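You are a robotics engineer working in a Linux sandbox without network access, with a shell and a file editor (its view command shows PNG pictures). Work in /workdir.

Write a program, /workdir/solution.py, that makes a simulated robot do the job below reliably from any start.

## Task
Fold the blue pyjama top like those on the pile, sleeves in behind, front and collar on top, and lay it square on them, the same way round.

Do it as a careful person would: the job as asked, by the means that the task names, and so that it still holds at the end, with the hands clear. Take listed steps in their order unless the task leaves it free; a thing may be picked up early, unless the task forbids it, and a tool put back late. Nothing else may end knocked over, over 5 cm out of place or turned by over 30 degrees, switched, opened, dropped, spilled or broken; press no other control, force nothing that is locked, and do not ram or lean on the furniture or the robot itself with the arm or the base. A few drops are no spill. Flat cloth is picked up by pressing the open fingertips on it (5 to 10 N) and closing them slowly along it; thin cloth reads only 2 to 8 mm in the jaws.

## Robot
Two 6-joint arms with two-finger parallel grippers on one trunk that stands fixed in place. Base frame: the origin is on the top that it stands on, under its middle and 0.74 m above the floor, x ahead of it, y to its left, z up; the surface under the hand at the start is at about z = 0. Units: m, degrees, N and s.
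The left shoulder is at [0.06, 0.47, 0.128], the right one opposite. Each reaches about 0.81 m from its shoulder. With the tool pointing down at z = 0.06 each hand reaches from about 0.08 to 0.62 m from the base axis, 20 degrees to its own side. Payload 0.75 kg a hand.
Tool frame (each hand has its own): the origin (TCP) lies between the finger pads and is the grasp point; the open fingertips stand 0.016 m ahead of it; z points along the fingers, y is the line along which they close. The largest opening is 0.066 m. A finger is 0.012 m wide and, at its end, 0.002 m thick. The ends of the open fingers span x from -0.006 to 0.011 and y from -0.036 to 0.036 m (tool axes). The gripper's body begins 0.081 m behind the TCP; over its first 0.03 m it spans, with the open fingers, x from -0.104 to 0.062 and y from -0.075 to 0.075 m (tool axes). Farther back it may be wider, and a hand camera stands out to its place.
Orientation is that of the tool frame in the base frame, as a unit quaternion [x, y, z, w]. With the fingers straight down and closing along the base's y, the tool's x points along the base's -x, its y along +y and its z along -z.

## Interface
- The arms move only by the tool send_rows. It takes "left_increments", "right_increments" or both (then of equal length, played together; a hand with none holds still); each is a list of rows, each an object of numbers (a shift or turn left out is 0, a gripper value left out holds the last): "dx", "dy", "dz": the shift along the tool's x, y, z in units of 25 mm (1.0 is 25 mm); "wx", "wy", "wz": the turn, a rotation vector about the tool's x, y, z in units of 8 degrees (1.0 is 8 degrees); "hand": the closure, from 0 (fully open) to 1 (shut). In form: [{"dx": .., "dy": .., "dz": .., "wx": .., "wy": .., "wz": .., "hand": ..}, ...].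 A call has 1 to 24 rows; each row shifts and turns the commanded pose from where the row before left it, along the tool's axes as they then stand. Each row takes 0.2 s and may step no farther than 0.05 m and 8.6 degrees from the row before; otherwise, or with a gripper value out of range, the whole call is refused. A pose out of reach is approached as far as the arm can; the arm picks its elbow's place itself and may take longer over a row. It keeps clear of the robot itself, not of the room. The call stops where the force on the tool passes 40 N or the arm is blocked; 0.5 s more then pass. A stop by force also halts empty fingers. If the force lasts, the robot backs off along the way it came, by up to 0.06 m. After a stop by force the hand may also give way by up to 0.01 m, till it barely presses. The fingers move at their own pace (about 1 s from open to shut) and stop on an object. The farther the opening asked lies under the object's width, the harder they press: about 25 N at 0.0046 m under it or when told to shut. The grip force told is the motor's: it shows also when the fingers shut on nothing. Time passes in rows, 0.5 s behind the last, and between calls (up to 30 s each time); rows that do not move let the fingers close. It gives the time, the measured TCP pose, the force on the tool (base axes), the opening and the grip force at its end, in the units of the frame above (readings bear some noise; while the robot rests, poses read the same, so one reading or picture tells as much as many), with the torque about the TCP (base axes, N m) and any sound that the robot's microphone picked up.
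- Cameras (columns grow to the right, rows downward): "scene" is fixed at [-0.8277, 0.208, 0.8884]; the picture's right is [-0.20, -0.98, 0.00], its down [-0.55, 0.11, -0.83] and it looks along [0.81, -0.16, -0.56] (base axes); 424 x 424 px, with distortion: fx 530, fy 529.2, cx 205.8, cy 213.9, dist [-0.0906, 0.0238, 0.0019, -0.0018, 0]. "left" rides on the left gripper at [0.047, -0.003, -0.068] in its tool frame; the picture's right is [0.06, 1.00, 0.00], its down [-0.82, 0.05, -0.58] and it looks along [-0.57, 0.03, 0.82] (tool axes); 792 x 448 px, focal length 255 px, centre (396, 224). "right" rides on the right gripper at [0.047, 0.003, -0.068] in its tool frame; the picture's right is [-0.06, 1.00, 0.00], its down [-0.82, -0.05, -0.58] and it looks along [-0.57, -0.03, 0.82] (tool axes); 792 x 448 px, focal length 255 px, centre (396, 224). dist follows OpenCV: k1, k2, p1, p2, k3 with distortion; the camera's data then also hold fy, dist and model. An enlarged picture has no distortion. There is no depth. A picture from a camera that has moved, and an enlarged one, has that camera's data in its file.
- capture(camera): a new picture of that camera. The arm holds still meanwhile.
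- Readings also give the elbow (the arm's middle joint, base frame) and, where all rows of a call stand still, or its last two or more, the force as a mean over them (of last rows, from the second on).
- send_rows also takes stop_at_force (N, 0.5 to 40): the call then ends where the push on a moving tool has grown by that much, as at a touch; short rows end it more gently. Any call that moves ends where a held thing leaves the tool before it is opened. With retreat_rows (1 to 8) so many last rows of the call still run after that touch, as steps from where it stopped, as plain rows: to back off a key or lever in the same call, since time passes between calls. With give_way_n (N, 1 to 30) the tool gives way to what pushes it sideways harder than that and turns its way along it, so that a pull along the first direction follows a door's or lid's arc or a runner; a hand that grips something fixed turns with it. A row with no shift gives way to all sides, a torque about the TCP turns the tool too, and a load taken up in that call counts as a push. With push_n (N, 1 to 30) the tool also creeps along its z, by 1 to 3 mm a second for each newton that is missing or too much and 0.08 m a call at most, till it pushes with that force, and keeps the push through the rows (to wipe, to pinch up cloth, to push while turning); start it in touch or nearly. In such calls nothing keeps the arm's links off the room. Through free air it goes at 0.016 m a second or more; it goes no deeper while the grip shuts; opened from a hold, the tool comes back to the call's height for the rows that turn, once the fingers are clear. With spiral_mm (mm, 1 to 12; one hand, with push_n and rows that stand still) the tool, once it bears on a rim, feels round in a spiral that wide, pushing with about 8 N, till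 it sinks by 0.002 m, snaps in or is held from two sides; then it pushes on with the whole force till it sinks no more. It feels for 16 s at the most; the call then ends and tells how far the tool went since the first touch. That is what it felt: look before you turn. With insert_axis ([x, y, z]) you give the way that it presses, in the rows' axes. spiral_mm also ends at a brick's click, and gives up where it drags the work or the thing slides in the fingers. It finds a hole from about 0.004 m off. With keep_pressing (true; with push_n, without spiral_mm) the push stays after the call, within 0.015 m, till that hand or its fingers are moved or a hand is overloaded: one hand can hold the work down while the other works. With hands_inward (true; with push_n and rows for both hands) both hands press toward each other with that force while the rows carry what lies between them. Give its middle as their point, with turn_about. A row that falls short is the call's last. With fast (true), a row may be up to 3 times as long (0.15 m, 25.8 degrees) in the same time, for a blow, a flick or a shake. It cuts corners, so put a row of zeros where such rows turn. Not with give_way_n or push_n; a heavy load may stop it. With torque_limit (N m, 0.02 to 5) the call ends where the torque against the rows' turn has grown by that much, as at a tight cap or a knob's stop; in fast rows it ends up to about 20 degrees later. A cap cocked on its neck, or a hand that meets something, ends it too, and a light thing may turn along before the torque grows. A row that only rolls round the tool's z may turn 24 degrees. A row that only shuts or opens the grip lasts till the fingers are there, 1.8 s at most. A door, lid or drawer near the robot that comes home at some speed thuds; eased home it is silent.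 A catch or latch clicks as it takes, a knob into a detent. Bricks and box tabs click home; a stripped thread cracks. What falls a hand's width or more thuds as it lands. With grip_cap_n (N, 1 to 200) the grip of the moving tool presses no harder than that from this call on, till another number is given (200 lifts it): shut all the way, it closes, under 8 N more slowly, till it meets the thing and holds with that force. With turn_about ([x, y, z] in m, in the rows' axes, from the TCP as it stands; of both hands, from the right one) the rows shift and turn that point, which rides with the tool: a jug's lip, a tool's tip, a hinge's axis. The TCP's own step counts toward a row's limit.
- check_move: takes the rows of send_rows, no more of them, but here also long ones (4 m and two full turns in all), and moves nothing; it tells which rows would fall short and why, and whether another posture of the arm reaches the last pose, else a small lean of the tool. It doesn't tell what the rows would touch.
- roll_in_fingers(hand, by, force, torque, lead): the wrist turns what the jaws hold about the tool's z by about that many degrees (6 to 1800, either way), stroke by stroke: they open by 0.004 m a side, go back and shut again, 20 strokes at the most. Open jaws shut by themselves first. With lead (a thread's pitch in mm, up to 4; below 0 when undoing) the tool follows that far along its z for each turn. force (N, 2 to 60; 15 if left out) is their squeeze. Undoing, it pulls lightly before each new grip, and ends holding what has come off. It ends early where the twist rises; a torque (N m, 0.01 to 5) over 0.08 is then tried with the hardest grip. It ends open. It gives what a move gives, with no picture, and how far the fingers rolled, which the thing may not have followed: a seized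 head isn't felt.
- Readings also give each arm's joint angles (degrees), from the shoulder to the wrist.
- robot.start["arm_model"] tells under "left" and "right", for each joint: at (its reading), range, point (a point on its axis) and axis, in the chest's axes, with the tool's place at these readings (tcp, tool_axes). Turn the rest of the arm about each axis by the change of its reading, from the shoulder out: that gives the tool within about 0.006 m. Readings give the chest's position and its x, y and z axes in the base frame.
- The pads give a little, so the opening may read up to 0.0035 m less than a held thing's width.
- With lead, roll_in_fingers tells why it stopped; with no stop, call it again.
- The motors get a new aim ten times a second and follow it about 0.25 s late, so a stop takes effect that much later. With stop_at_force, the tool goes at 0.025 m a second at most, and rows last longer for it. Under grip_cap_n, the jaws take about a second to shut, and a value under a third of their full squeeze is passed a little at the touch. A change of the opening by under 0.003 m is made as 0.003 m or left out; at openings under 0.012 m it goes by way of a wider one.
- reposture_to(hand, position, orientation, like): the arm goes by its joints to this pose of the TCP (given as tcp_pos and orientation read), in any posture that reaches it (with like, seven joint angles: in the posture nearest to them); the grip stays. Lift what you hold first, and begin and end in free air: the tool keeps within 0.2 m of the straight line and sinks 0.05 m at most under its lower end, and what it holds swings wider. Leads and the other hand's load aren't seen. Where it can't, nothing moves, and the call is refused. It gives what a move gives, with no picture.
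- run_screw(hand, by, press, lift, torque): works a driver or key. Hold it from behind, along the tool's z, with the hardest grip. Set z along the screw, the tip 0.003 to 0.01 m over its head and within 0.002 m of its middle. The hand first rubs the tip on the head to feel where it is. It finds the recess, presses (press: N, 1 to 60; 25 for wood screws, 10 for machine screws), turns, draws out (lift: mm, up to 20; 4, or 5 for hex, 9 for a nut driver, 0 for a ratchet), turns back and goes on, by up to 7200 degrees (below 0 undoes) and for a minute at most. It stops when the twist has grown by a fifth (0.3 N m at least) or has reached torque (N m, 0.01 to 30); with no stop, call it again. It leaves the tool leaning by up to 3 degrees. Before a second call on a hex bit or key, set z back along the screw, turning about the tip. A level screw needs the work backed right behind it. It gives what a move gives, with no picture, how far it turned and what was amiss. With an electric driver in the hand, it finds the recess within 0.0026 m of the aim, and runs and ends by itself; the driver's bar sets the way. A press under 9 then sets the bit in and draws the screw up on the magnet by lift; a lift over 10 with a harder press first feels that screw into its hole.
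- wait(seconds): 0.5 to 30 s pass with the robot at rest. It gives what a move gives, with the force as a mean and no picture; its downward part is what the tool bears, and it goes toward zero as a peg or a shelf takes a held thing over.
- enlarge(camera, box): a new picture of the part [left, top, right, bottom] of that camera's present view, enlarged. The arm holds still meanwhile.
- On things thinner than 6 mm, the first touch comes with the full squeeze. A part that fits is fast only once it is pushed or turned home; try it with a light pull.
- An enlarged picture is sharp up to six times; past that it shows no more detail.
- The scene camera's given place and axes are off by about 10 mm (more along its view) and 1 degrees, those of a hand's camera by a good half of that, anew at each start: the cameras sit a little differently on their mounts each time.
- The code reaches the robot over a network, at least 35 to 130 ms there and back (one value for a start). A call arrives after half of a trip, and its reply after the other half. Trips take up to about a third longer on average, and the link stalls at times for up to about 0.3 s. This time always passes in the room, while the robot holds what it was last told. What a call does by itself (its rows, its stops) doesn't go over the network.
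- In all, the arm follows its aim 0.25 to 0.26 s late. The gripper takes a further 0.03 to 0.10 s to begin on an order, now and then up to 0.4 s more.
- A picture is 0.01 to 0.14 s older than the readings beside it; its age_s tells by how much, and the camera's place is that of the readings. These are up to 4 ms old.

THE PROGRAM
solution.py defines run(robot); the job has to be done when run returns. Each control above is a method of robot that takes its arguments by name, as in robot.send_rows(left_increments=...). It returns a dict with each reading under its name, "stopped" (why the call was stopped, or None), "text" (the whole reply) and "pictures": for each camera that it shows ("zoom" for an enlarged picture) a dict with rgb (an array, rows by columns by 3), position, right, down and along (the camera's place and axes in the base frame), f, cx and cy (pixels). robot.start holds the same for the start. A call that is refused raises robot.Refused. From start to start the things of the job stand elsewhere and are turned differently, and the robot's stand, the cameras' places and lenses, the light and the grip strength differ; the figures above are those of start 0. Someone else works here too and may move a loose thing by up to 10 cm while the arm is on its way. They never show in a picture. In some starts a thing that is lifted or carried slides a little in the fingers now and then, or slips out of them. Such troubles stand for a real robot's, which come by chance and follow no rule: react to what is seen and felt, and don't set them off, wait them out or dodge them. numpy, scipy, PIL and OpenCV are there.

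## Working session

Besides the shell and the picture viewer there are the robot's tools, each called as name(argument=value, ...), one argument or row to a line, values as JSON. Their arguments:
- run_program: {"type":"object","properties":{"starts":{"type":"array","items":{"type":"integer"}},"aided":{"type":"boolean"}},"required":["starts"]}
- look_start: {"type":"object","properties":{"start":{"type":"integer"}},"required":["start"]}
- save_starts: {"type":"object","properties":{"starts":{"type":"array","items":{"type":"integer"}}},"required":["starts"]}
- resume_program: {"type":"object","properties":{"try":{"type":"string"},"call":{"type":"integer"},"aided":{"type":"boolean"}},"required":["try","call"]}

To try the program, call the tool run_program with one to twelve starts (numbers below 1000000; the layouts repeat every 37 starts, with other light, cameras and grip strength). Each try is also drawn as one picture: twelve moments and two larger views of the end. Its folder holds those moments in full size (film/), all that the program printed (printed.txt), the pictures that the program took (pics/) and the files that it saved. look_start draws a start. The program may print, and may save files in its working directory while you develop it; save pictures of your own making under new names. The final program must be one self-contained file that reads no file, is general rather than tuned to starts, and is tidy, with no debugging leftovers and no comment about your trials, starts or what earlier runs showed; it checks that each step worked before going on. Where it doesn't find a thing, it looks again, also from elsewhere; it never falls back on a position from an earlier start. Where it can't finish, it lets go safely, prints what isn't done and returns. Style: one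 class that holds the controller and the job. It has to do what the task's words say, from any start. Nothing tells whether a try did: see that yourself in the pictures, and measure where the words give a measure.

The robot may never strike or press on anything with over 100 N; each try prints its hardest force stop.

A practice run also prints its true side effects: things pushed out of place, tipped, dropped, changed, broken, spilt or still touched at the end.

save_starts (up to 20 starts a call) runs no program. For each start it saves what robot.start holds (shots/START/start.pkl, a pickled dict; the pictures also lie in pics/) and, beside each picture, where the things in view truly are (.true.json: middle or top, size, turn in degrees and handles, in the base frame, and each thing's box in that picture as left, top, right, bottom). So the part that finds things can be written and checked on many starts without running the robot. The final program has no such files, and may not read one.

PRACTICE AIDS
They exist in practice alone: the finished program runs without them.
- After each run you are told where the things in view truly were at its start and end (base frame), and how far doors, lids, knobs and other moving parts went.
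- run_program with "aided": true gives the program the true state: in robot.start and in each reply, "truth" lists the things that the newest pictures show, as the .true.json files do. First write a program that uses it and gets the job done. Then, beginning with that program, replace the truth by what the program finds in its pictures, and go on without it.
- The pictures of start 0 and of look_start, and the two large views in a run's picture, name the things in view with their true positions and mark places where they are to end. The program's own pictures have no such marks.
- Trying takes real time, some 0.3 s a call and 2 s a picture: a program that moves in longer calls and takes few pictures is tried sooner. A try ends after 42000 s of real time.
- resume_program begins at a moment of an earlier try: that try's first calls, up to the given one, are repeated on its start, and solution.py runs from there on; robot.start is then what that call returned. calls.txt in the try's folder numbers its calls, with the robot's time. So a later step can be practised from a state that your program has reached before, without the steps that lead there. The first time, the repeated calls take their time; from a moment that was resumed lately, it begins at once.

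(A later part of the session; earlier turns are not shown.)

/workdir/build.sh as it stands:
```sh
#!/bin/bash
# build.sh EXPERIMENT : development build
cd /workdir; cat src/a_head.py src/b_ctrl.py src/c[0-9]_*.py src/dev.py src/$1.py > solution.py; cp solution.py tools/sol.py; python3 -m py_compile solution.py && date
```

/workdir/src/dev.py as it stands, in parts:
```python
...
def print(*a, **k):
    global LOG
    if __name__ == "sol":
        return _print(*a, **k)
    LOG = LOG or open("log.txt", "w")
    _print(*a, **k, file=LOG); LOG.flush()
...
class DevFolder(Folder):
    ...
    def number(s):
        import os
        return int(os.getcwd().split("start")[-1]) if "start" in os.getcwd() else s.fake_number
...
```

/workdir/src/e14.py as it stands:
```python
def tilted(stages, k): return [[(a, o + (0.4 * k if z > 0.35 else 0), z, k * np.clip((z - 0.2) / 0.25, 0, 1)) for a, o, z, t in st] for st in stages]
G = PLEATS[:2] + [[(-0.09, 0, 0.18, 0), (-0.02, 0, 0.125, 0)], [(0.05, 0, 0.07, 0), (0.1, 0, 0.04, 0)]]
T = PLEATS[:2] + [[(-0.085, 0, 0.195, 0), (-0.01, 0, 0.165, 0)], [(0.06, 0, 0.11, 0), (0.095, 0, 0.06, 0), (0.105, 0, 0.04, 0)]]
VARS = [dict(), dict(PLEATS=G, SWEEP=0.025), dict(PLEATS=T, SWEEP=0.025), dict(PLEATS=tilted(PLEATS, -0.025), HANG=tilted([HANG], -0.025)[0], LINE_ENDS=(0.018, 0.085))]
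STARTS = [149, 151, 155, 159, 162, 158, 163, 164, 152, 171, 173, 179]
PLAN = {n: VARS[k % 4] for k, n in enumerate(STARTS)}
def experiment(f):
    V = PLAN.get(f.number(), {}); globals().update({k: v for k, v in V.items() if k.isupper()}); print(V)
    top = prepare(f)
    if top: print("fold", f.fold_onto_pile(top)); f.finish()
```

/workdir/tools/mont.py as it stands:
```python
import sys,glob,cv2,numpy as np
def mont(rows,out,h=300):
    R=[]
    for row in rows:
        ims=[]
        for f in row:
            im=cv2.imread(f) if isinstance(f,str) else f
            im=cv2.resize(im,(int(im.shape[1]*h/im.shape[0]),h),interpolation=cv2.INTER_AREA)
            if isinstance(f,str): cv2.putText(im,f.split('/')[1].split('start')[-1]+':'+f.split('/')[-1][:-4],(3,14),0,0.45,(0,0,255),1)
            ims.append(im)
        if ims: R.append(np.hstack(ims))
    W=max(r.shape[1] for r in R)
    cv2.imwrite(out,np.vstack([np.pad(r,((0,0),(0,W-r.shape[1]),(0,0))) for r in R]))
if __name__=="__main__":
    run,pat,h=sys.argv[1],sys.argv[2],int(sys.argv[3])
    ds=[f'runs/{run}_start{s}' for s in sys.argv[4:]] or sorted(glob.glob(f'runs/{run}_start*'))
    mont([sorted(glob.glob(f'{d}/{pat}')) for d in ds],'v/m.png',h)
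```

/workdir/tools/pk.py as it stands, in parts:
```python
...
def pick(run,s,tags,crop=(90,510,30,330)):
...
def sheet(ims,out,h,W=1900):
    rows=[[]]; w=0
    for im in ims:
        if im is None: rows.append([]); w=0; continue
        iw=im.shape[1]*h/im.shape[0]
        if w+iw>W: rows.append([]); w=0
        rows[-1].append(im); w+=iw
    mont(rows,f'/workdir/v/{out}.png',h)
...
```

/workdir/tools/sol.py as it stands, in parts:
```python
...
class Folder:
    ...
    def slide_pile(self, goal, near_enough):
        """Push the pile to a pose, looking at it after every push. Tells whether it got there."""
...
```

```bash
cd /workdir && cat >> src/e14.py <<'E'
    if top and f.number() % 2:
        f.cloth[:] = False; print("BACK", f.slide_pile(f.pile_home, 0.022)); f.finish(False)
E
./build.sh e14
```

```text
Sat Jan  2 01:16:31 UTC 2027
```

run_program(
  starts=[149,151,155,159,162,158,163,164,152,171,173,179],
  aided=true,
)

```text
start 149: the program ran to its end; ended at 392 s after 270 calls; force stops 0; side effects: none; picture: runs/017_start149/film.png
truly, at the start (base frame, m): blue pyjama top middle [0.333, -0.177, 0.028], its own corners (two of the hem, then the upper outer ends) [[0.315, -0.271, 0.004], [0.288, -0.063, 0.002], [0.341, -0.161, 0.001], [0.356, -0.173, 0.001]], the middle of its top edge [0.262, -0.15, 0.002], 16% lying open; folded pink pyjama top middle [0.292, 0.268, 0.039], turned 69.0 degrees; folded green pyjama top middle [0.278, 0.261, 0.013], turned 66.0 degrees
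truly, at the end (base frame, m): blue pyjama top middle [0.301, 0.247, 0.063], its own corners (two of the hem, then the upper outer ends) [[0.199, 0.164, 0.004], [0.372, 0.26, 0.054], [0.28, 0.35, 0.054], [0.223, 0.186, 0.057]], the middle of its top edge [0.222, 0.302, 0.066], 26% lying open; folded pink pyjama top middle [0.283, 0.264, 0.039], turned 67.0 degrees; folded green pyjama top middle [0.276, 0.262, 0.013], turned 66.0 degrees
truly, parts that move: dial turns from 0 (shut) to 355 (open) degrees: 0 at the start, 0 to 0 on the way, 0 at the end

start 151: the program ran to its end; ended at 224 s after 170 calls; force stops 0; side effects: pyjama pile was pushed out of place; picture: runs/017_start151/film.png
truly, at the start (base frame, m): blue pyjama top middle [0.177, 0.206, 0.028], its own corners (two of the hem, then the upper outer ends) [[0.148, 0.297, 0.004], [0.272, 0.127, 0.002], [0.178, 0.188, 0.001], [0.159, 0.191, 0.001]], the middle of its top edge [0.253, 0.215, 0.002], 15% lying open; dial middle [0.548, -0.54, 0.048], turned to 0.0 degrees (shut 0.0, open 355.0); kitchen timer middle [0.548, -0.54, 0.017], turned -105.0 degrees; folded pink pyjama top middle [0.23, -0.298, 0.039], turned -103.0 degrees; folded green pyjama top middle [0.242, -0.288, 0.013], turned -105.0 degrees
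truly, at the end (base frame, m): blue pyjama top middle [0.332, 0.162, 0.008], its own corners (two of the hem, then the upper outer ends) [[0.278, 0.443, 0.004], [0.243, -0.068, 0.013], [0.408, 0.004, 0.004], [0.386, 0.319, 0.005]], the middle of its top edge [0.437, 0.164, 0.006], 54% lying open; folded pink pyjama top middle [0.264, -0.208, 0.039], turned 2.0 degrees; folded green pyjama top middle [0.251, -0.212, 0.013], turned -1.0 degrees
truly, parts that move: dial turns from 0 (shut) to 355 (open) degrees: 0 at the start, 0 to 0 on the way, 0 at the end

start 155: the program ran to its end; ended at 305 s after 243 calls; force stops 0; side effects: none; picture: runs/017_start155/film.png
truly, at the start (base frame, m): blue pyjama top middle [0.28, -0.08, 0.028], its own corners (two of the hem, then the upper outer ends) [[0.293, -0.174, 0.004], [0.201, 0.015, 0.002], [0.283, -0.062, 0.001], [0.301, -0.068, 0.001]], the middle of its top edge [0.204, -0.076, 0.002], 15% lying open; folded pink pyjama top middle [0.305, 0.389, 0.039], turned 118.0 degrees; folded green pyjama top middle [0.313, 0.37, 0.013], turned 115.0 degrees
truly, at the end (base frame, m): blue pyjama top middle [0.323, 0.383, 0.062], its own corners (two of the hem, then the upper outer ends) [[0.311, 0.259, 0.047], [0.35, 0.443, 0.053], [0.228, 0.425, 0.053], [0.307, 0.255, 0.068]], the middle of its top edge [0.217, 0.364, 0.06], 25% lying open; folded pink pyjama top middle [0.311, 0.376, 0.039], turned 113.0 degrees; folded green pyjama top middle [0.32, 0.37, 0.013], turned 116.0 degrees
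truly, parts that move: dial turns from 0 (shut) to 355 (open) degrees: 0 at the start, 0 to 0 on the way, 0 at the end

start 159: the program ran to its end; ended at 173 s after 210 calls; force stops 0; side effects: none; picture: runs/017_start159/film.png
truly, at the start (base frame, m): blue pyjama top middle [0.237, 0.094, 0.028], its own corners (two of the hem, then the upper outer ends) [[0.217, 0.0, 0.004], [0.195, 0.209, 0.002], [0.245, 0.109, 0.001], [0.26, 0.097, 0.001]], the middle of its top edge [0.167, 0.123, 0.002], 16% lying open; folded pink pyjama top middle [0.295, 0.447, 0.039], turned 77.0 degrees; folded green pyjama top middle [0.283, 0.438, 0.013], turned 74.0 degrees
truly, at the end (base frame, m): blue pyjama top middle [0.237, 0.094, 0.028], its own corners (two of the hem, then the upper outer ends) [[0.217, 0.0, 0.004], [0.195, 0.209, 0.002], [0.245, 0.109, 0.001], [0.26, 0.097, 0.001]], the middle of its top edge [0.167, 0.123, 0.002], 16% lying open; folded pink pyjama top middle [0.295, 0.447, 0.039], turned 77.0 degrees; folded green pyjama top middle [0.283, 0.438, 0.013], turned 74.0 degrees
rate
    m = super().calibrate(); s.show("cal"); print("misses", m.round(2), "pile", s.pile, "true", s.true_pile()); return m
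  File "solution.py", line 814, in calibrate
    raise GiveUp("the cameras cannot be calibrated on the pile")
<run_path>.GiveUp: the cameras cannot be calibrated on the pile

start 162: the program ran to its end; ended at 250 s after 198 calls; force stops 0; side effects: pyjama pile was pushed out of place; picture: runs/017_start162/film.png
truly, at the start (base frame, m): blue pyjama top middle [0.293, -0.14, 0.028], its own corners (two of the hem, then the upper outer ends) [[0.279, -0.235, 0.004], [0.244, -0.028, 0.002], [0.3, -0.124, 0.001], [0.316, -0.135, 0.001]], the middle of its top edge [0.221, -0.115, 0.002], 16% lying open; folded pink pyjama top middle [0.256, 0.258, 0.039], turned 89.0 degrees; folded green pyjama top middle [0.252, 0.245, 0.013], turned 87.0 degrees
truly, at the end (base frame, m): blue pyjama top middle [0.247, 0.215, 0.066], its own corners (two of the hem, then the upper outer ends) [[0.344, 0.139, 0.046], [0.204, 0.277, 0.056], [0.171, 0.156, 0.053], [0.306, 0.163, 0.058]], the middle of its top edge [0.245, 0.125, 0.063], 24% lying open

start 158: the program ran to its end; ended at 295 s after 221 calls; force stops 0; side effects: pyjama pile was pushed out of place; picture: runs/017_start158/film.png
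truly, at the start (base frame, m): blue pyjama top middle [0.174, 0.05, 0.028], its own corners (two of the hem, then the upper outer ends) [[0.204, 0.141, 0.004], [0.205, -0.069, 0.002], [0.165, 0.035, 0.001], [0.151, 0.049, 0.001]], the middle of its top edge [0.241, 0.014, 0.002], 16% lying open; dial middle [0.548, -0.64, 0.048], turned to 0.0 degrees (shut 0.0, open 355.0); kitchen timer middle [0.548, -0.64, 0.017], turned -105.0 degrees; folded pink pyjama top middle [0.206, -0.266, 0.039], turned -61.0 degrees; folded green pyjama top middle [0.199, -0.246, 0.013], turned -64.0 degrees
truly, at the end (base frame, m): blue pyjama top middle [0.284, -0.217, 0.067], its own corners (two of the hem, then the upper outer ends) [[0.166, -0.179, 0.035], [0.298, -0.236, 0.058], [0.361, -0.163, 0.057], [0.25, -0.182, 0.074]], the middle of its top edge [0.296, -0.123, 0.072], 22% lying open; dial middle [0.548, -0.64, 0.048], turned to 0.0 degrees (shut 0.0, open 355.0); kitchen timer middle [0.548, -0.64, 0.017], turned -105.0 degrees; folded pink pyjama top middle [0.275, -0.205, 0.039], turned 1.0 degrees
truly, parts that move: dial turns from 0 (shut) to 355 (open) degrees: 0 at the start, 0 to 0 on the way, 0 at the end

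start 163: the program ran to its end; ended at 358 s after 308 calls; force stops 0; side effects: none; picture: runs/017_start163/film.png
truly, at the start (base frame, m): blue pyjama top middle [0.308, -0.074, 0.028], its own corners (two of the hem, then the upper outer ends) [[0.263, -0.158, 0.004], [0.3, 0.049, 0.002], [0.321, -0.061, 0.001], [0.332, -0.077, 0.001]], the middle of its top edge [0.25, -0.026, 0.002], 15% lying open; folded pink pyjama top middle [0.324, 0.323, 0.039], turned 122.0 degrees; folded green pyjama top middle [0.33, 0.303, 0.013], turned 119.0 degrees
truly, at the end (base frame, m): blue pyjama top middle [0.335, 0.313, 0.063], its own corners (two of the hem, then the upper outer ends) [[0.313, 0.211, 0.056], [0.363, 0.378, 0.053], [0.234, 0.338, 0.057], [0.334, 0.196, 0.054]], the middle of its top edge [0.237, 0.272, 0.059], 23% lying open; folded pink pyjama top middle [0.327, 0.289, 0.039], turned 122.0 degrees; folded green pyjama top middle [0.337, 0.278, 0.013], turned 121.0 degrees

start 164: the program ran to its end; ended at 176 s after 153 calls; force stops 1, the hardest at 49 N; side effects: pyjama pile was pushed out of place; picture: runs/017_start164/film.png
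truly, at the start (base frame, m): blue pyjama top middle [0.157, 0.157, 0.028], its own corners (two of the hem, then the upper outer ends) [[0.205, 0.239, 0.004], [0.162, 0.034, 0.002], [0.145, 0.144, 0.001], [0.134, 0.16, 0.001]], the middle of its top edge [0.215, 0.107, 0.002], 16% lying open; dial middle [0.548, -0.54, 0.048], turned to 0.0 degrees (shut 0.0, open 355.0); kitchen timer middle [0.548, -0.54, 0.017], turned -105.0 degrees; folded pink pyjama top middle [0.234, -0.289, 0.039], turned -92.0 degrees; folded green pyjama top middle [0.24, -0.276, 0.013], turned -95.0 degrees
truly, at the end (base frame, m): blue pyjama top middle [0.172, 0.158, 0.028], its own corners (two of the hem, then the upper outer ends) [[0.205, 0.239, 0.004], [0.277, 0.046, 0.004], [0.145, 0.144, 0.001], [0.134, 0.16, 0.001]], the middle of its top edge [0.218, 0.108, 0.002], 17% lying open; folded pink pyjama top middle [0.264, -0.199, 0.039], turned 7.0 degrees; folded green pyjama top middle [0.251, -0.21, 0.013], turned 5.0 degrees
truly, parts that move: dial turns from 0 (shut) to 355 (open) degrees: 0 at the start, 0 to 0 on the way, 0 at the end

start 152: the program ran to its end; ended at 230 s after 188 calls; force stops 0; side effects: pyjama pile was pushed out of place; picture: runs/017_start152/film.png
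truly, at the start (base frame, m): blue pyjama top middle [0.194, -0.155, 0.028], its own corners (two of the hem, then the upper outer ends) [[0.165, -0.246, 0.004], [0.163, -0.036, 0.002], [0.203, -0.14, 0.001], [0.217, -0.154, 0.001]], the middle of its top edge [0.127, -0.119, 0.002], 15% lying open; folded pink pyjama top middle [0.132, 0.214, 0.039], turned 82.0 degrees
truly, at the end (base frame, m): blue pyjama top middle [0.254, 0.207, 0.065], its own corners (two of the hem, then the upper outer ends) [[0.364, 0.204, 0.044], [0.212, 0.204, 0.054], [0.199, 0.134, 0.053], [0.355, 0.145, 0.054]], the middle of its top edge [0.252, 0.104, 0.059], 24% lying open; folded pink pyjama top middle [0.261, 0.198, 0.039], turned -171.0 degrees
truly, parts that move: dial turns from 0 (shut) to 355 (open) degrees: 0 at the start, 0 to 0 on the way, 0 at the end

start 171: the program ran to its end; ended at 245 s after 188 calls; force stops 0; side effects: pyjama pile was pushed out of place; picture: runs/017_start171/film.png
truly, at the start (base frame, m): blue pyjama top middle [0.131, 0.219, 0.028], its own corners (two of the hem, then the upper outer ends) [[0.106, 0.311, 0.004], [0.22, 0.135, 0.002], [0.13, 0.201, 0.001], [0.111, 0.205, 0.001]], the middle of its top edge [0.206, 0.224, 0.002], 16% lying open; dial middle [0.548, -0.54, 0.048], turned to 0.0 degrees (shut 0.0, open 355.0); kitchen timer middle [0.548, -0.54, 0.017], turned -105.0 degrees; folded pink pyjama top middle [0.245, -0.257, 0.039], turned -99.0 degrees; folded green pyjama top middle [0.256, -0.246, 0.013], turned -101.0 degrees
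truly, at the end (base frame, m): blue pyjama top middle [0.378, 0.106, 0.011], its own corners (two of the hem, then the upper outer ends) [[0.296, 0.382, 0.011], [0.33, -0.078, 0.053], [0.449, -0.079, 0.017], [0.463, 0.243, 0.015]], the middle of its top edge [0.495, 0.077, 0.014], 44% lying open; folded pink pyjama top middle [0.257, -0.2, 0.039], turned -4.0 degrees; folded green pyjama top middle [0.248, -0.196, 0.013], turned -5.0 degrees
truly, parts that move: dial turns from 0 (shut) to 355 (open) degrees: 0 at the start, 0 to 0 on the way, 0 at the end

start 173: the program ran to its end; ended at 168 s after 213 calls; force stops 0; side effects: none; picture: runs/017_start173/film.png
truly, at the start (base frame, m): blue pyjama top middle [0.304, 0.0, 0.028], its own corners (two of the hem, then the upper outer ends) [[0.28, -0.093, 0.004], [0.266, 0.117, 0.002], [0.312, 0.015, 0.001], [0.327, 0.003, 0.001]], the middle of its top edge [0.235, 0.032, 0.002], 16% lying open; folded pink pyjama top middle [0.327, 0.395, 0.039], turned 59.0 degrees; folded green pyjama top middle [0.311, 0.392, 0.013], turned 56.0 degrees
truly, at the end (base frame, m): blue pyjama top middle [0.304, 0.0, 0.028], its own corners (two of the hem, then the upper outer ends) [[0.28, -0.093, 0.004], [0.266, 0.117, 0.002], [0.312, 0.015, 0.001], [0.327, 0.003, 0.001]], the middle of its top edge [0.235, 0.032, 0.002], 16% lying open; folded pink pyjama top middle [0.327, 0.395, 0.039], turned 59.0 degrees; folded green pyjama top middle [0.311, 0.392, 0.013], turned 56.0 degrees
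truly, parts that move: dial turns from 0 (shut) to 355 (open) degrees: 0 at the start, 0 to 0 on the way, 0 at the end
rate
    m = super().calibrate(); s.show("cal"); print("misses", m.round(2), "pile", s.pile, "true", s.true_pile()); return m
  File "solution.py", line 814, in calibrate
    raise GiveUp("the cameras cannot be calibrated on the pile")
<run_path>.GiveUp: the cameras cannot be calibrated on the pile

start 179: the program ran to its end; ended at 335 s after 263 calls; force stops 0; side effects: none; picture: runs/017_start179/film.png
truly, at the start (base frame, m): blue pyjama top middle [0.276, -0.093, 0.028], its own corners (two of the hem, then the upper outer ends) [[0.278, -0.189, 0.004], [0.209, 0.009, 0.002], [0.28, -0.077, 0.001], [0.298, -0.085, 0.001]], the middle of its top edge [0.201, -0.081, 0.002], 16% lying open; folded pink pyjama top middle [0.214, 0.238, 0.039], turned 64.0 degrees; folded green pyjama top middle [0.199, 0.232, 0.013], turned 62.0 degrees
truly, at the end (base frame, m): blue pyjama top middle [0.228, 0.23, 0.064], its own corners (two of the hem, then the upper outer ends) [[0.11, 0.17, 0.039], [0.268, 0.203, 0.054], [0.206, 0.323, 0.058], [0.135, 0.212, 0.057]], the middle of its top edge [0.153, 0.296, 0.059], 25% lying open; folded pink pyjama top middle [0.219, 0.233, 0.039], turned 59.0 degrees
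truly, parts that move: dial turns from 0 (shut) to 355 (open) degrees: 0 at the start, 0 to 0 on the way, 0 at the end
```

```bash
cd /workdir && for s in 149 151 155 159 162 158 163 164 152 171 173 179; do echo "== $s"; grep -h "^spread\|^align\|^fold\|^OUT\|^BACK\|press #\|RESULT\|Error\|GiveUp\|stopped\|^TOP\|!!" runs/017_start$s/log.txt | sed -E "s/'axes': \[\[[^]]*\], \[[^]]*\]\], //; s/'//g" | cut -c1-200; done
```

```text
== 149
OUT True [   0.242    0.202 -177.   ]
      press #121 66 {left: 4.8, right: 3.3}
spread True
TOP {origin: [0.43, -0.167], length: 0.232, star: 0.062, skew: -0.018, waves: [0.002, 0.004], hem: [-0.136, 0.138], shoulders: [0.122, 0.12]}
      press #142 30 {left: 6.3, right: 6.3}
align True
TOP {origin: [0.375, -0.169], length: 0.199, star: 0.073, skew: -0.106, waves: [0.003, 0.003], hem: [-0.121, 0.151], shoulders: [0.115, 0.111]}
      press #160 45 {left: 7.0, right: 4.1}
fold True
RESULT corners [[-130, 47], [-81, -100], [112, -92], [113, 89]] own [[-132, 44], [31, -81], [78, 42], [-95, 25], [10, 73]] centre [[-8, -21]] 0.064 top 0.097 open 0.26 pile [   0.242    0.202 -177.   
BACK True
RESULT corners [[105, -100], [113, 88], [-83, 91], [-85, -101]] own [[-125, 38], [31, -83], [78, 36], [-95, 25], [11, 71]] centre [[-9, -23]] 0.063 top 0.095 open 0.26 pile [ 0.283  0.264 67.   ] [ 0.
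== 151
OUT True [ 0.264 -0.208  2.   ]
      press #114 66 {left: 2.4, right: 4.8}
spread True
TOP {origin: [0.262, 0.16], length: 0.233, star: 0.061, skew: -0.019, waves: [0.002, 0.003], hem: [-0.139, 0.137], shoulders: [0.115, 0.117]}
      press #135 30 {left: 0.0, right: 5.1}
      press #138 35 {left: 0.0}
      press #141 40 {left: 0.9}
align False
TOP {origin: [0.268, 0.16], length: 0.226, star: 0.061, skew: -0.053, waves: [0.003, 0.005], hem: [-0.14, 0.135], shoulders: [0.115, 0.115]}
      press #154 30 {left: 0.0, right: 3.0}
      press #157 35 {left: 0.0}
      press #160 40 {left: 0.0}
align False
TOP {origin: [0.271, 0.159], length: 0.226, star: 0.061, skew: -0.023, waves: [0.002, 0.019], hem: [-0.143, 0.131], shoulders: [0.115, 0.114]}
== 155
OUT True [   0.264    0.211 -175.   ]
      press #114 66 {left: 5.0, right: 4.8}
spread True
TOP {origin: [0.44, -0.16], length: 0.231, star: 0.063, skew: -0.05, waves: [0.002, 0.005], hem: [-0.128, 0.136], shoulders: [0.12, 0.119]}
      press #135 30 {left: 5.6, right: 2.2}
align True
TOP {origin: [0.403, -0.158], length: 0.2, star: 0.089, skew: -0.08, waves: [0.002, 0.004], hem: [-0.129, 0.142], shoulders: [0.133, 0.126]}
      press #153 45 {left: 4.5, right: 4.5}
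fold True
RESULT corners [[-122, 50], [-64, -103], [107, -98], [114, 98]] own [[-105, 46], [49, -62], [78, 57], [-107, 51], [26, 90]] centre [[3, -14]] 0.063 top 0.095 open 0.25 pile [   0.264    0.211 -175.   
BACK True
RESULT corners [[-29, -126], [98, -96], [113, 98], [-123, 51]] own [[-108, 46], [46, -62], [78, 57], [-110, 51], [26, 91]] centre [[2, -14]] 0.062 top 0.095 open 0.25 pile [  0.311   0.376 113.   ] [ 
== 159
    raise GiveUp("the cameras cannot be calibrated on the pile")
<run_path>.GiveUp: the cameras cannot be calibrated on the pile
== 162
OUT True [   0.241    0.206 -179.   ]
      press #121 66 {left: 5.7, right: 4.2}
spread True
TOP {origin: [0.445, -0.17], length: 0.22, star: 0.065, skew: -0.061, waves: [0.003, 0.007], hem: [-0.121, 0.139], shoulders: [0.136, 0.121]}
      press #142 30 {left: 3.2, right: 0.0}
      press #145 35 {right: 2.2}
align True
TOP {origin: [0.418, -0.165], length: 0.199, star: 0.09, skew: -0.063, waves: [0.003, 0.005], hem: [-0.12, 0.148], shoulders: [0.149, 0.118]}
      press #163 45 {left: 7.0, right: 3.4}
fold True
RESULT corners [[-89, 97], [-85, -82], [108, -92], [106, 105]] own [[-102, 69], [36, -72], [71, 49], [-64, 44], [-3, 81]] centre [[-6, -9]] 0.066 top 0.103 open 0.24 pile [   0.241    0.206 -179.   ] 
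== 158
OUT True [ 0.275 -0.205  1.   ]
   #121 send_rows [push_n]: stopped in row 5 (right hand): the held thing left the tool; the commanded pose is now the measured one
      press #121 66 {left: 44.1, right: 42.0}
spread True
TOP {origin: [0.246, 0.162], length: 0.23, star: 0.062, skew: -0.032, waves: [0.003, 0.003], hem: [-0.143, 0.13], shoulders: [0.112, 0.12]}
      press #143 30 {left: 0.0, right: 5.1}
      press #146 35 {left: 0.0}
      press #149 40 {left: 0.0}
align False
TOP {origin: [0.251, 0.164], length: 0.224, star: 0.061, skew: -0.05, waves: [0.002, 0.003], hem: [-0.142, 0.131], shoulders: [0.113, 0.121]}
      press #162 30 {left: 0.3, right: 4.2}
      press #165 35 {left: 0.0}
      press #168 40 {left: 1.5}
align True
TOP {origin: [0.274, 0.158], length: 0.206, star: 0.076, skew: 0.029, waves: [0.004, 0.004], hem: [-0.139, 0.136], shoulders: [0.1, 0.126]}
      press #186 45 {left: 5.1, right: 5.1}
fold True
RESULT corners [[-52, -98], [107, -107], [124, 56], [-75, 72]] own [[-109, 28], [22, -31], [87, 40], [-25, 23], [22, 82]] centre [[9, -12]] 0.067 top 0.111 open 0.22 pile [ 0.275 -0.205  1.   ] [ 0.26
== 163
OUT True [   0.258    0.193 -179.   ]
   #192 send_rows [push_n]: stopped in row 6 (left hand): the held thing left the tool; the commanded pose is now the measured one
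      press #192 66 {left: 20.4, right: 22.7}
spread True
TOP {origin: [0.456, -0.158], length: 0.232, star: 0.064, skew: -0.039, waves: [0.001, 0.006], hem: [-0.135, 0.133], shoulders: [0.119, 0.121]}
      press #214 30 {left: 5.0, right: 5.0}
align True
TOP {origin: [0.419, -0.16], length: 0.202, star: 0.089, skew: -0.062, waves: [0.001, 0.004], hem: [-0.133, 0.139], shoulders: [0.124, 0.128]}
      press #232 45 {left: 6.8, right: 4.3}
fold True
RESULT corners [[-76, 84], [-57, -103], [120, -93], [108, 100]] own [[-61, 56], [57, -73], [82, 59], [-85, 45], [26, 89]] centre [[14, -15]] 0.065 top 0.099 open 0.23 pile [   0.258    0.193 -179.   ]
BACK True
RESULT corners [[-60, -102], [116, -101], [114, 95], [-73, 79]] own [[-59, 53], [56, -78], [91, 53], [-83, 43], [33, 85]] centre [[16, -20]] 0.063 top 0.099 open 0.23 pile [  0.327   0.289 122.   ] [ 
== 164
OUT True [ 0.264 -0.199  7.   ]
      press #122 66 {left: 0.0, right: 4.6}
      press #125 66 {left: 0.0}
spread False
TOP None
      press #139 66 {left: 0.0, right: 4.9}
      press #142 66 {left: 0.0}
   #143 send_rows []: stopped in row 6 (left hand): the force on the tool passed its limit at 49 N (the readings are from after the stop); the commanded pose is now the measured one
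spread False
TOP None
== 152
OUT True [   0.261    0.198 -171.   ]
   #113 send_rows [push_n]: stopped in row 6 (right hand): the held thing left the tool; the commanded pose is now the measured one
      press #113 66 {left: 21.8, right: 21.4}
spread True
TOP {origin: [0.403, -0.165], length: 0.228, star: 0.06, skew: -0.069, waves: [0.007, 0.003], hem: [-0.125, 0.145], shoulders: [0.148, 0.125]}
      press #135 30 {left: 5.1, right: 4.4}
align True
TOP {origin: [0.367, -0.166], length: 0.199, star: 0.087, skew: -0.045, waves: [0.005, 0.002], hem: [-0.129, 0.147], shoulders: [0.156, 0.126]}
      press #153 45 {left: 7.1, right: 4.4}
fold True
RESULT corners [[-87, 90], [-63, -104], [113, -98], [104, 108]] own [[-103, 10], [47, -14], [71, 54], [-85, 67], [24, 91]] centre [[6, -10]] 0.065 top 0.095 open 0.24 pile [   0.261    0.198 -171.   ]
== 171
OUT True [ 0.259 -0.193  1.   ]
      press #115 66 {left: 4.9, right: 6.5}
spread True
TOP {origin: [0.258, 0.199], length: 0.234, star: 0.064, skew: 0.077, waves: [0.017, 0.004], hem: [-0.157, 0.121], shoulders: [0.127, 0.118]}
      press #136 66 {left: 4.2, right: 2.3}
spread True
TOP {origin: [0.304, 0.07], length: 0.2, star: 0.053, skew: 0.071, waves: [0.002, 0.008], hem: [-0.14, 0.132], shoulders: [0.123, 0.094]}
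      press #157 30 {left: 6.1, right: 6.1}
align True
TOP {origin: [0.331, 0.072], length: 0.178, star: 0.062, skew: 0.009, waves: [0.002, 0.005], hem: [-0.127, 0.144], shoulders: [0.118, 0.089]}
      press #171 30 {left: 6.5, right: 0.0}
      press #174 35 {right: 0.0}
      press #177 40 {right: 2.3}
align True
TOP {origin: [0.334, 0.075], length: 0.172, star: 0.062, skew: 0.077, waves: [0.015, 0.006], hem: [-0.119, 0.148], shoulders: [0.118, 0.079]}
== 173
    raise GiveUp("the cameras cannot be calibrated on the pile")
<run_path>.GiveUp: the cameras cannot be calibrated on the pile
== 179
OUT True [   0.251    0.202 -173.   ]
      press #128 66 {left: 5.0, right: 4.0}
spread True
TOP {origin: [0.446, -0.165], length: 0.225, star: 0.065, skew: -0.055, waves: [0.003, 0.005], hem: [-0.127, 0.142], shoulders: [0.118, 0.114]}
      press #149 30 {left: 4.3, right: 2.0}
align True
TOP {origin: [0.42, -0.163], length: 0.2, star: 0.088, skew: -0.057, waves: [0.002, 0.006], hem: [-0.127, 0.143], shoulders: [0.127, 0.12]}
      press #167 45 {left: 5.0, right: 3.6}
fold True
RESULT corners [[-105, 73], [-74, -118], [106, -87], [106, 104]] own [[-109, 61], [-4, -57], [62, 59], [-65, 61], [14, 89]] centre [[-2, -9]] 0.065 top 0.102 open 0.24 pile [   0.251    0.202 -173.   
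BACK True
RESULT corners [[105, -92], [101, 102], [-105, 70], [-72, -118]] own [[-110, 61], [0, -57], [70, 57], [-61, 61], [20, 89]] centre [[2, -9]] 0.064 top 0.101 open 0.25 pile [ 0.219  0.233 59.   ] [ 0.20
```

```bash
cd /workdir && python3 tools/pk.py 017 'end' 300 a 149 162 152 158 155 163 179
```

```text
(no output)
```

View /workdir/v/a.png

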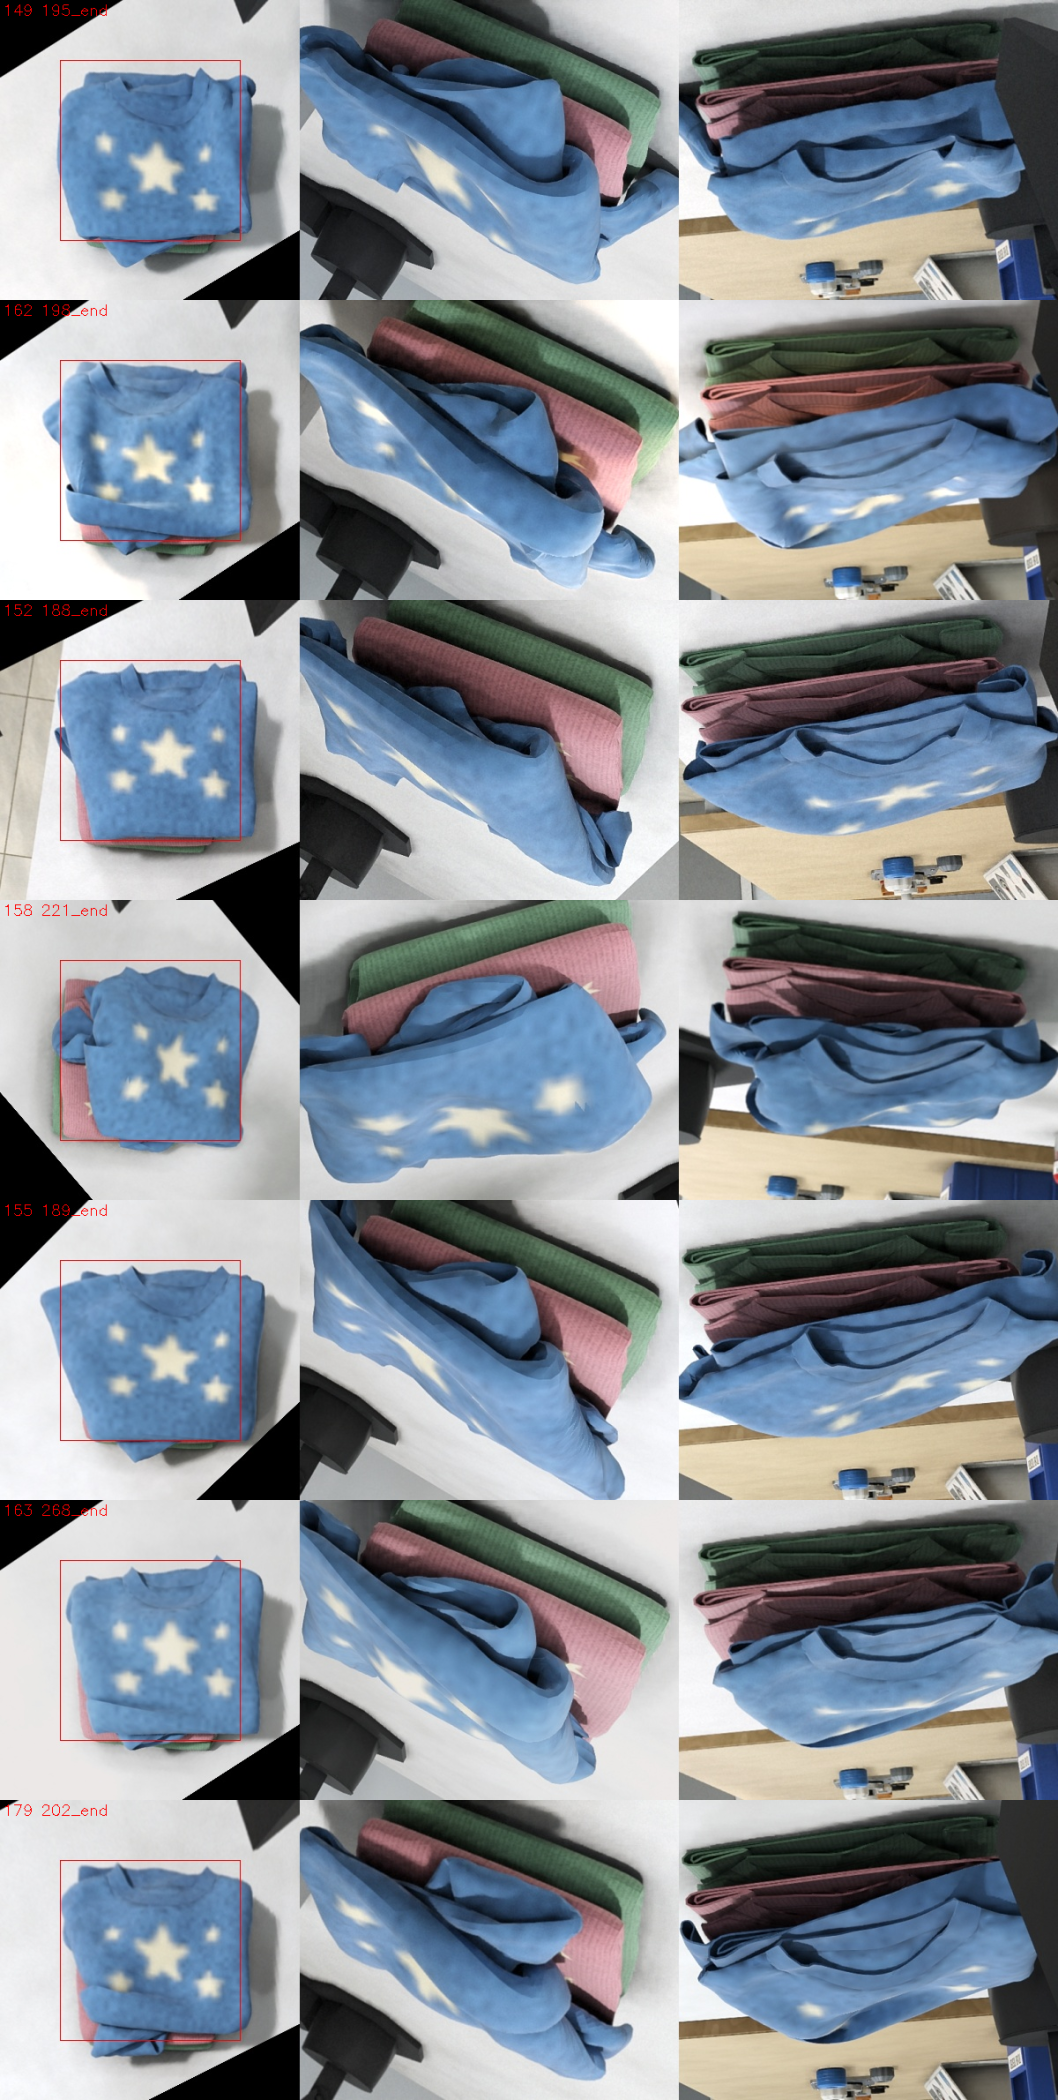

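```bash
cd /workdir && for s in 149 162 152 158 155 163 179; do echo "== $s"; grep -h "in pile" runs/017_start$s/log.txt | cut -c15-200; grep -h "^\[z[04]" runs/017_start$s/log.txt | sed -E 's/F\[[^]]*\]//g' | cut -c1-200; done; cat > /tmp/a.py <<'E'
import sys; sys.path.insert(0,'/workdir/tools')
from pk import *
ims=[]
for t in ('z0','z1','z2','z3','z4'):
    for s in (155,163): ims+=pick('017',s,[t])
    ims.append(None)
sheet(ims,'a',370)
E
python3 /tmp/a.py
```

```text
== 149
 hands [[-48, -9], [-38, 139]] cuffs/shoulders/neck [[-112, 49], [-7, -17], [-34, 120], [-79, 127], [-52, 126]] z [57, 267, 549, 338, 503]
 hands [[65, -15], [72, 126]] cuffs/shoulders/neck [[-132, 44], [102, -33], [77, 109], [27, 110], [61, 132]] z [5, 128, 411, 191, 358]
 hands [[-115, -87], [-112, 55]] cuffs/shoulders/neck [[-132, 44], [31, -80], [-107, 37], [-95, 25], [-117, 60]] z [5, 53, 211, 56, 161]
 hands [[-24, -85], [-21, 55]] cuffs/shoulders/neck [[-131, 44], [31, -80], [-23, 40], [-95, 25], [-77, 71]] z [5, 53, 150, 56, 115]
 hands [[95, -83], [97, 54]] cuffs/shoulders/neck [[-132, 44], [32, -81], [80, 42], [-95, 25], [11, 73]] z [5, 53, 54, 57, 70]
[z0] #167 t=224.8 wall=2986 | l [0.29  0.214 0.573] e[  9.   2. -11.]  g6.3 | r [0.287 0.065 0.58 ] e[-3.  3.  1.]  g3.7
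[z4] #179 t=237.2 wall=3497 | l [0.142 0.28  0.092] e[ 4. -1. -6.]  g5.9 | r [0.148 0.143 0.1  ] e[ 2. -0.  3.]  g3.3
== 162
 hands [[-55, -6], [-42, 165]] cuffs/shoulders/neck [[-96, 79], [-8, -10], [-14, 119], [-66, 122], [-51, 157]] z [58, 280, 553, 327, 492]
 hands [[60, -12], [65, 146]] cuffs/shoulders/neck [[-102, 70], [110, -16], [98, 110], [44, 107], [59, 146]] z [47, 143, 404, 178, 343]
 hands [[-120, -85], [-118, 77]] cuffs/shoulders/neck [[-102, 69], [36, -71], [-84, 37], [-65, 44], [-123, 73]] z [46, 57, 213, 60, 150]
 hands [[-31, -83], [-28, 73]] cuffs/shoulders/neck [[-102, 69], [36, -73], [-2, 36], [-65, 44], [-76, 66]] z [45, 56, 123, 60, 88]
 hands [[88, -79], [91, 76]] cuffs/shoulders/neck [[-102, 69], [37, -71], [71, 49], [-64, 44], [-3, 82]] z [46, 56, 53, 58, 68]
[z0] #170 t=219.8 wall=3083 | l [0.296 0.213 0.569] e[ 12.   1. -15.]  g4.4 | r [0.286 0.041 0.586] e[-3. -4.  6.]  g3.0
[z4] #182 t=231.4 wall=3604 | l [0.151 0.284 0.091] e[ 8. -2. -7.]  g4.3 | r [0.152 0.128 0.099] e[ 4. -3.  1.]  g3.0
== 152
 hands [[-43, -6], [-33, 153]] cuffs/shoulders/neck [[-112, 2], [11, 41], [-29, 132], [-76, 158], [-61, 173]] z [58, 266, 539, 341, 509]
 hands [[71, -18], [72, 140]] cuffs/shoulders/neck [[-102, 8], [131, 22], [78, 118], [39, 131], [53, 158]] z [46, 136, 405, 201, 367]
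 hands [[-109, -87], [-106, 68]] cuffs/shoulders/neck [[-102, 10], [45, -13], [-108, 48], [-88, 66], [-135, 89]] z [44, 59, 205, 54, 170]
 hands [[-17, -83], [-17, 66]] cuffs/shoulders/neck [[-101, 10], [44, -13], [-23, 47], [-89, 68], [-57, 88]] z [44, 59, 128, 55, 102]
 hands [[101, -82], [99, 67]] cuffs/shoulders/neck [[-103, 10], [48, -14], [71, 53], [-85, 67], [25, 91]] z [44, 54, 53, 55, 59]
[z0] #160 t=200.9 wall=2856 | l [0.302 0.211 0.567] e[  8.  -1. -17.]  g6.5 | r [0.318 0.052 0.577] e[-1.  1. -3.]  g4.1
[z4] #172 t=212.0 wall=3396 | l [0.148 0.263 0.089] e[ 3. -4. -9.]  g6.5 | r [0.173 0.117 0.098] e[ 4. -1. -0.]  g4.1
== 158
 hands [[-40, 144], [-40, -9]] cuffs/shoulders/neck [[-110, 27], [-8, -14], [2, 121], [-29, 125], [-46, 149]] z [54, 264, 577, 348, 508]
 hands [[67, 128], [64, -25]] cuffs/shoulders/neck [[-109, 28], [94, -38], [108, 105], [69, 109], [65, 139]] z [35, 129, 439, 212, 374]
 hands [[-113, 59], [-117, -85]] cuffs/shoulders/neck [[-108, 28], [11, -36], [-84, 41], [-30, 26], [-128, 71]] z [34, 54, 232, 76, 182]
 hands [[-25, 57], [-26, -86]] cuffs/shoulders/neck [[-107, 28], [11, -36], [-11, 44], [-33, 25], [-66, 78]] z [34, 54, 143, 76, 111]
 hands [[93, 56], [91, -89]] cuffs/shoulders/neck [[-109, 28], [22, -31], [90, 37], [-25, 23], [24, 80]] z [35, 58, 59, 74, 72]
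[z0] #192 t=265.1 wall=5399 | l [ 0.232 -0.062  0.579] e[ 4.  1. -2.]  g4.5 | r [ 0.235 -0.214  0.576] e[ 6.  1. -8.]  g4.5
[z4] #204 t=276.1 wall=5817 | l [ 0.367 -0.148  0.096] e[-3.  3. -0.]  g4.5 | r [ 0.367 -0.292  0.093] e[-4.  1. -5.]  g4.5
== 155
 hands [[-38, -7], [-37, 155]] cuffs/shoulders/neck [[-101, 51], [-15, -19], [-30, 128], [-65, 168], [-54, 170]] z [54, 271, 544, 345, 515]
 hands [[68, -16], [69, 143]] cuffs/shoulders/neck [[-105, 48], [117, -18], [77, 124], [39, 150], [55, 164]] z [51, 133, 407, 203, 374]
 hands [[-109, -89], [-110, 69]] cuffs/shoulders/neck [[-102, 47], [51, -63], [-109, 50], [-116, 49], [-133, 86]] z [46, 59, 206, 46, 173]
 hands [[-10, -86], [-15, 68]] cuffs/shoulders/neck [[-102, 46], [50, -69], [-16, 46], [-115, 52], [-40, 81]] z [45, 62, 146, 40, 108]
 hands [[104, -82], [102, 70]] cuffs/shoulders/neck [[-105, 46], [49, -62], [81, 56], [-106, 50], [26, 91]] z [49, 53, 54, 69, 62]
[z0] #160 t=196.9 wall=2881 | l [0.301 0.221 0.574] e[  0.   2. -10.]  g3.9 | r [0.314 0.059 0.58 ] e[-4.  4.  0.]  g4.5
[z4] #172 t=208.0 wall=3462 | l [0.153 0.283 0.095] e[ 1. -1. -3.]  g3.6 | r [0.169 0.132 0.1  ] e[2. 0. 2.]  g4.5
== 163
 hands [[-46, -8], [-41, 157]] cuffs/shoulders/neck [[-87, 66], [26, 14], [-29, 133], [-63, 136], [-72, 166]] z [68, 273, 548, 340, 505]
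 hands [[68, -15], [66, 135]] cuffs/shoulders/neck [[-61, 55], [146, 0], [80, 117], [63, 102], [57, 150]] z [58, 133, 397, 189, 351]
 hands [[-113, -86], [-112, 66]] cuffs/shoulders/neck [[-61, 56], [60, -68], [-103, 50], [-86, 47], [-124, 90]] z [56, 55, 212, 53, 171]
 hands [[-13, -84], [-17, 65]] cuffs/shoulders/neck [[-61, 56], [57, -73], [-6, 49], [-86, 46], [-32, 86]] z [57, 54, 150, 53, 112]
 hands [[103, -80], [97, 65]] cuffs/shoulders/neck [[-61, 56], [57, -73], [83, 59], [-85, 45], [27, 90]] z [56, 53, 54, 55, 59]
[z0] #239 t=268.2 wall=3097 | l [0.304 0.202 0.575] e[ 4. -1. -9.]  g4.7 | r [0.301 0.037 0.584] e[-4. -1.  4.]  g3.9
[z4] #251 t=279.5 wall=3621 | l [0.154 0.271 0.099] e[-0. -5.  1.]  g4.5 | r [0.162 0.127 0.103] e[3. 4. 5.]  g3.9
== 179
 hands [[-46, -15], [-45, 154]] cuffs/shoulders/neck [[-107, 56], [-65, -14], [-23, 130], [-65, 171], [-77, 153]] z [53, 252, 554, 353, 520]
 hands [[68, -23], [59, 133]] cuffs/shoulders/neck [[-110, 61], [28, -27], [79, 109], [33, 117], [45, 143]] z [36, 124, 397, 190, 359]
 hands [[-111, -87], [-113, 73]] cuffs/shoulders/neck [[-108, 62], [-8, -57], [-100, 50], [-69, 64], [-132, 84]] z [34, 54, 206, 60, 171]
 hands [[-20, -83], [-27, 74]] cuffs/shoulders/neck [[-105, 60], [-8, -57], [-28, 54], [-69, 64], [-73, 89]] z [32, 54, 138, 58, 111]
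 hands [[97, -80], [92, 76]] cuffs/shoulders/neck [[-110, 61], [-4, -57], [66, 59], [-65, 61], [15, 90]] z [35, 53, 59, 58, 62]
[z0] #174 t=212.1 wall=2627 | l [0.295 0.223 0.558] e[  8.   1. -14.]  g4.3 | r [0.314 0.055 0.595] e[ 4. -2.  4.]  g3.0
[z4] #186 t=223.1 wall=3156 | l [0.145 0.27  0.091] e[ 5. -2. -7.]  g4.3 | r [0.168 0.116 0.101] e[ 7. -0.  3.]  g3.0
```

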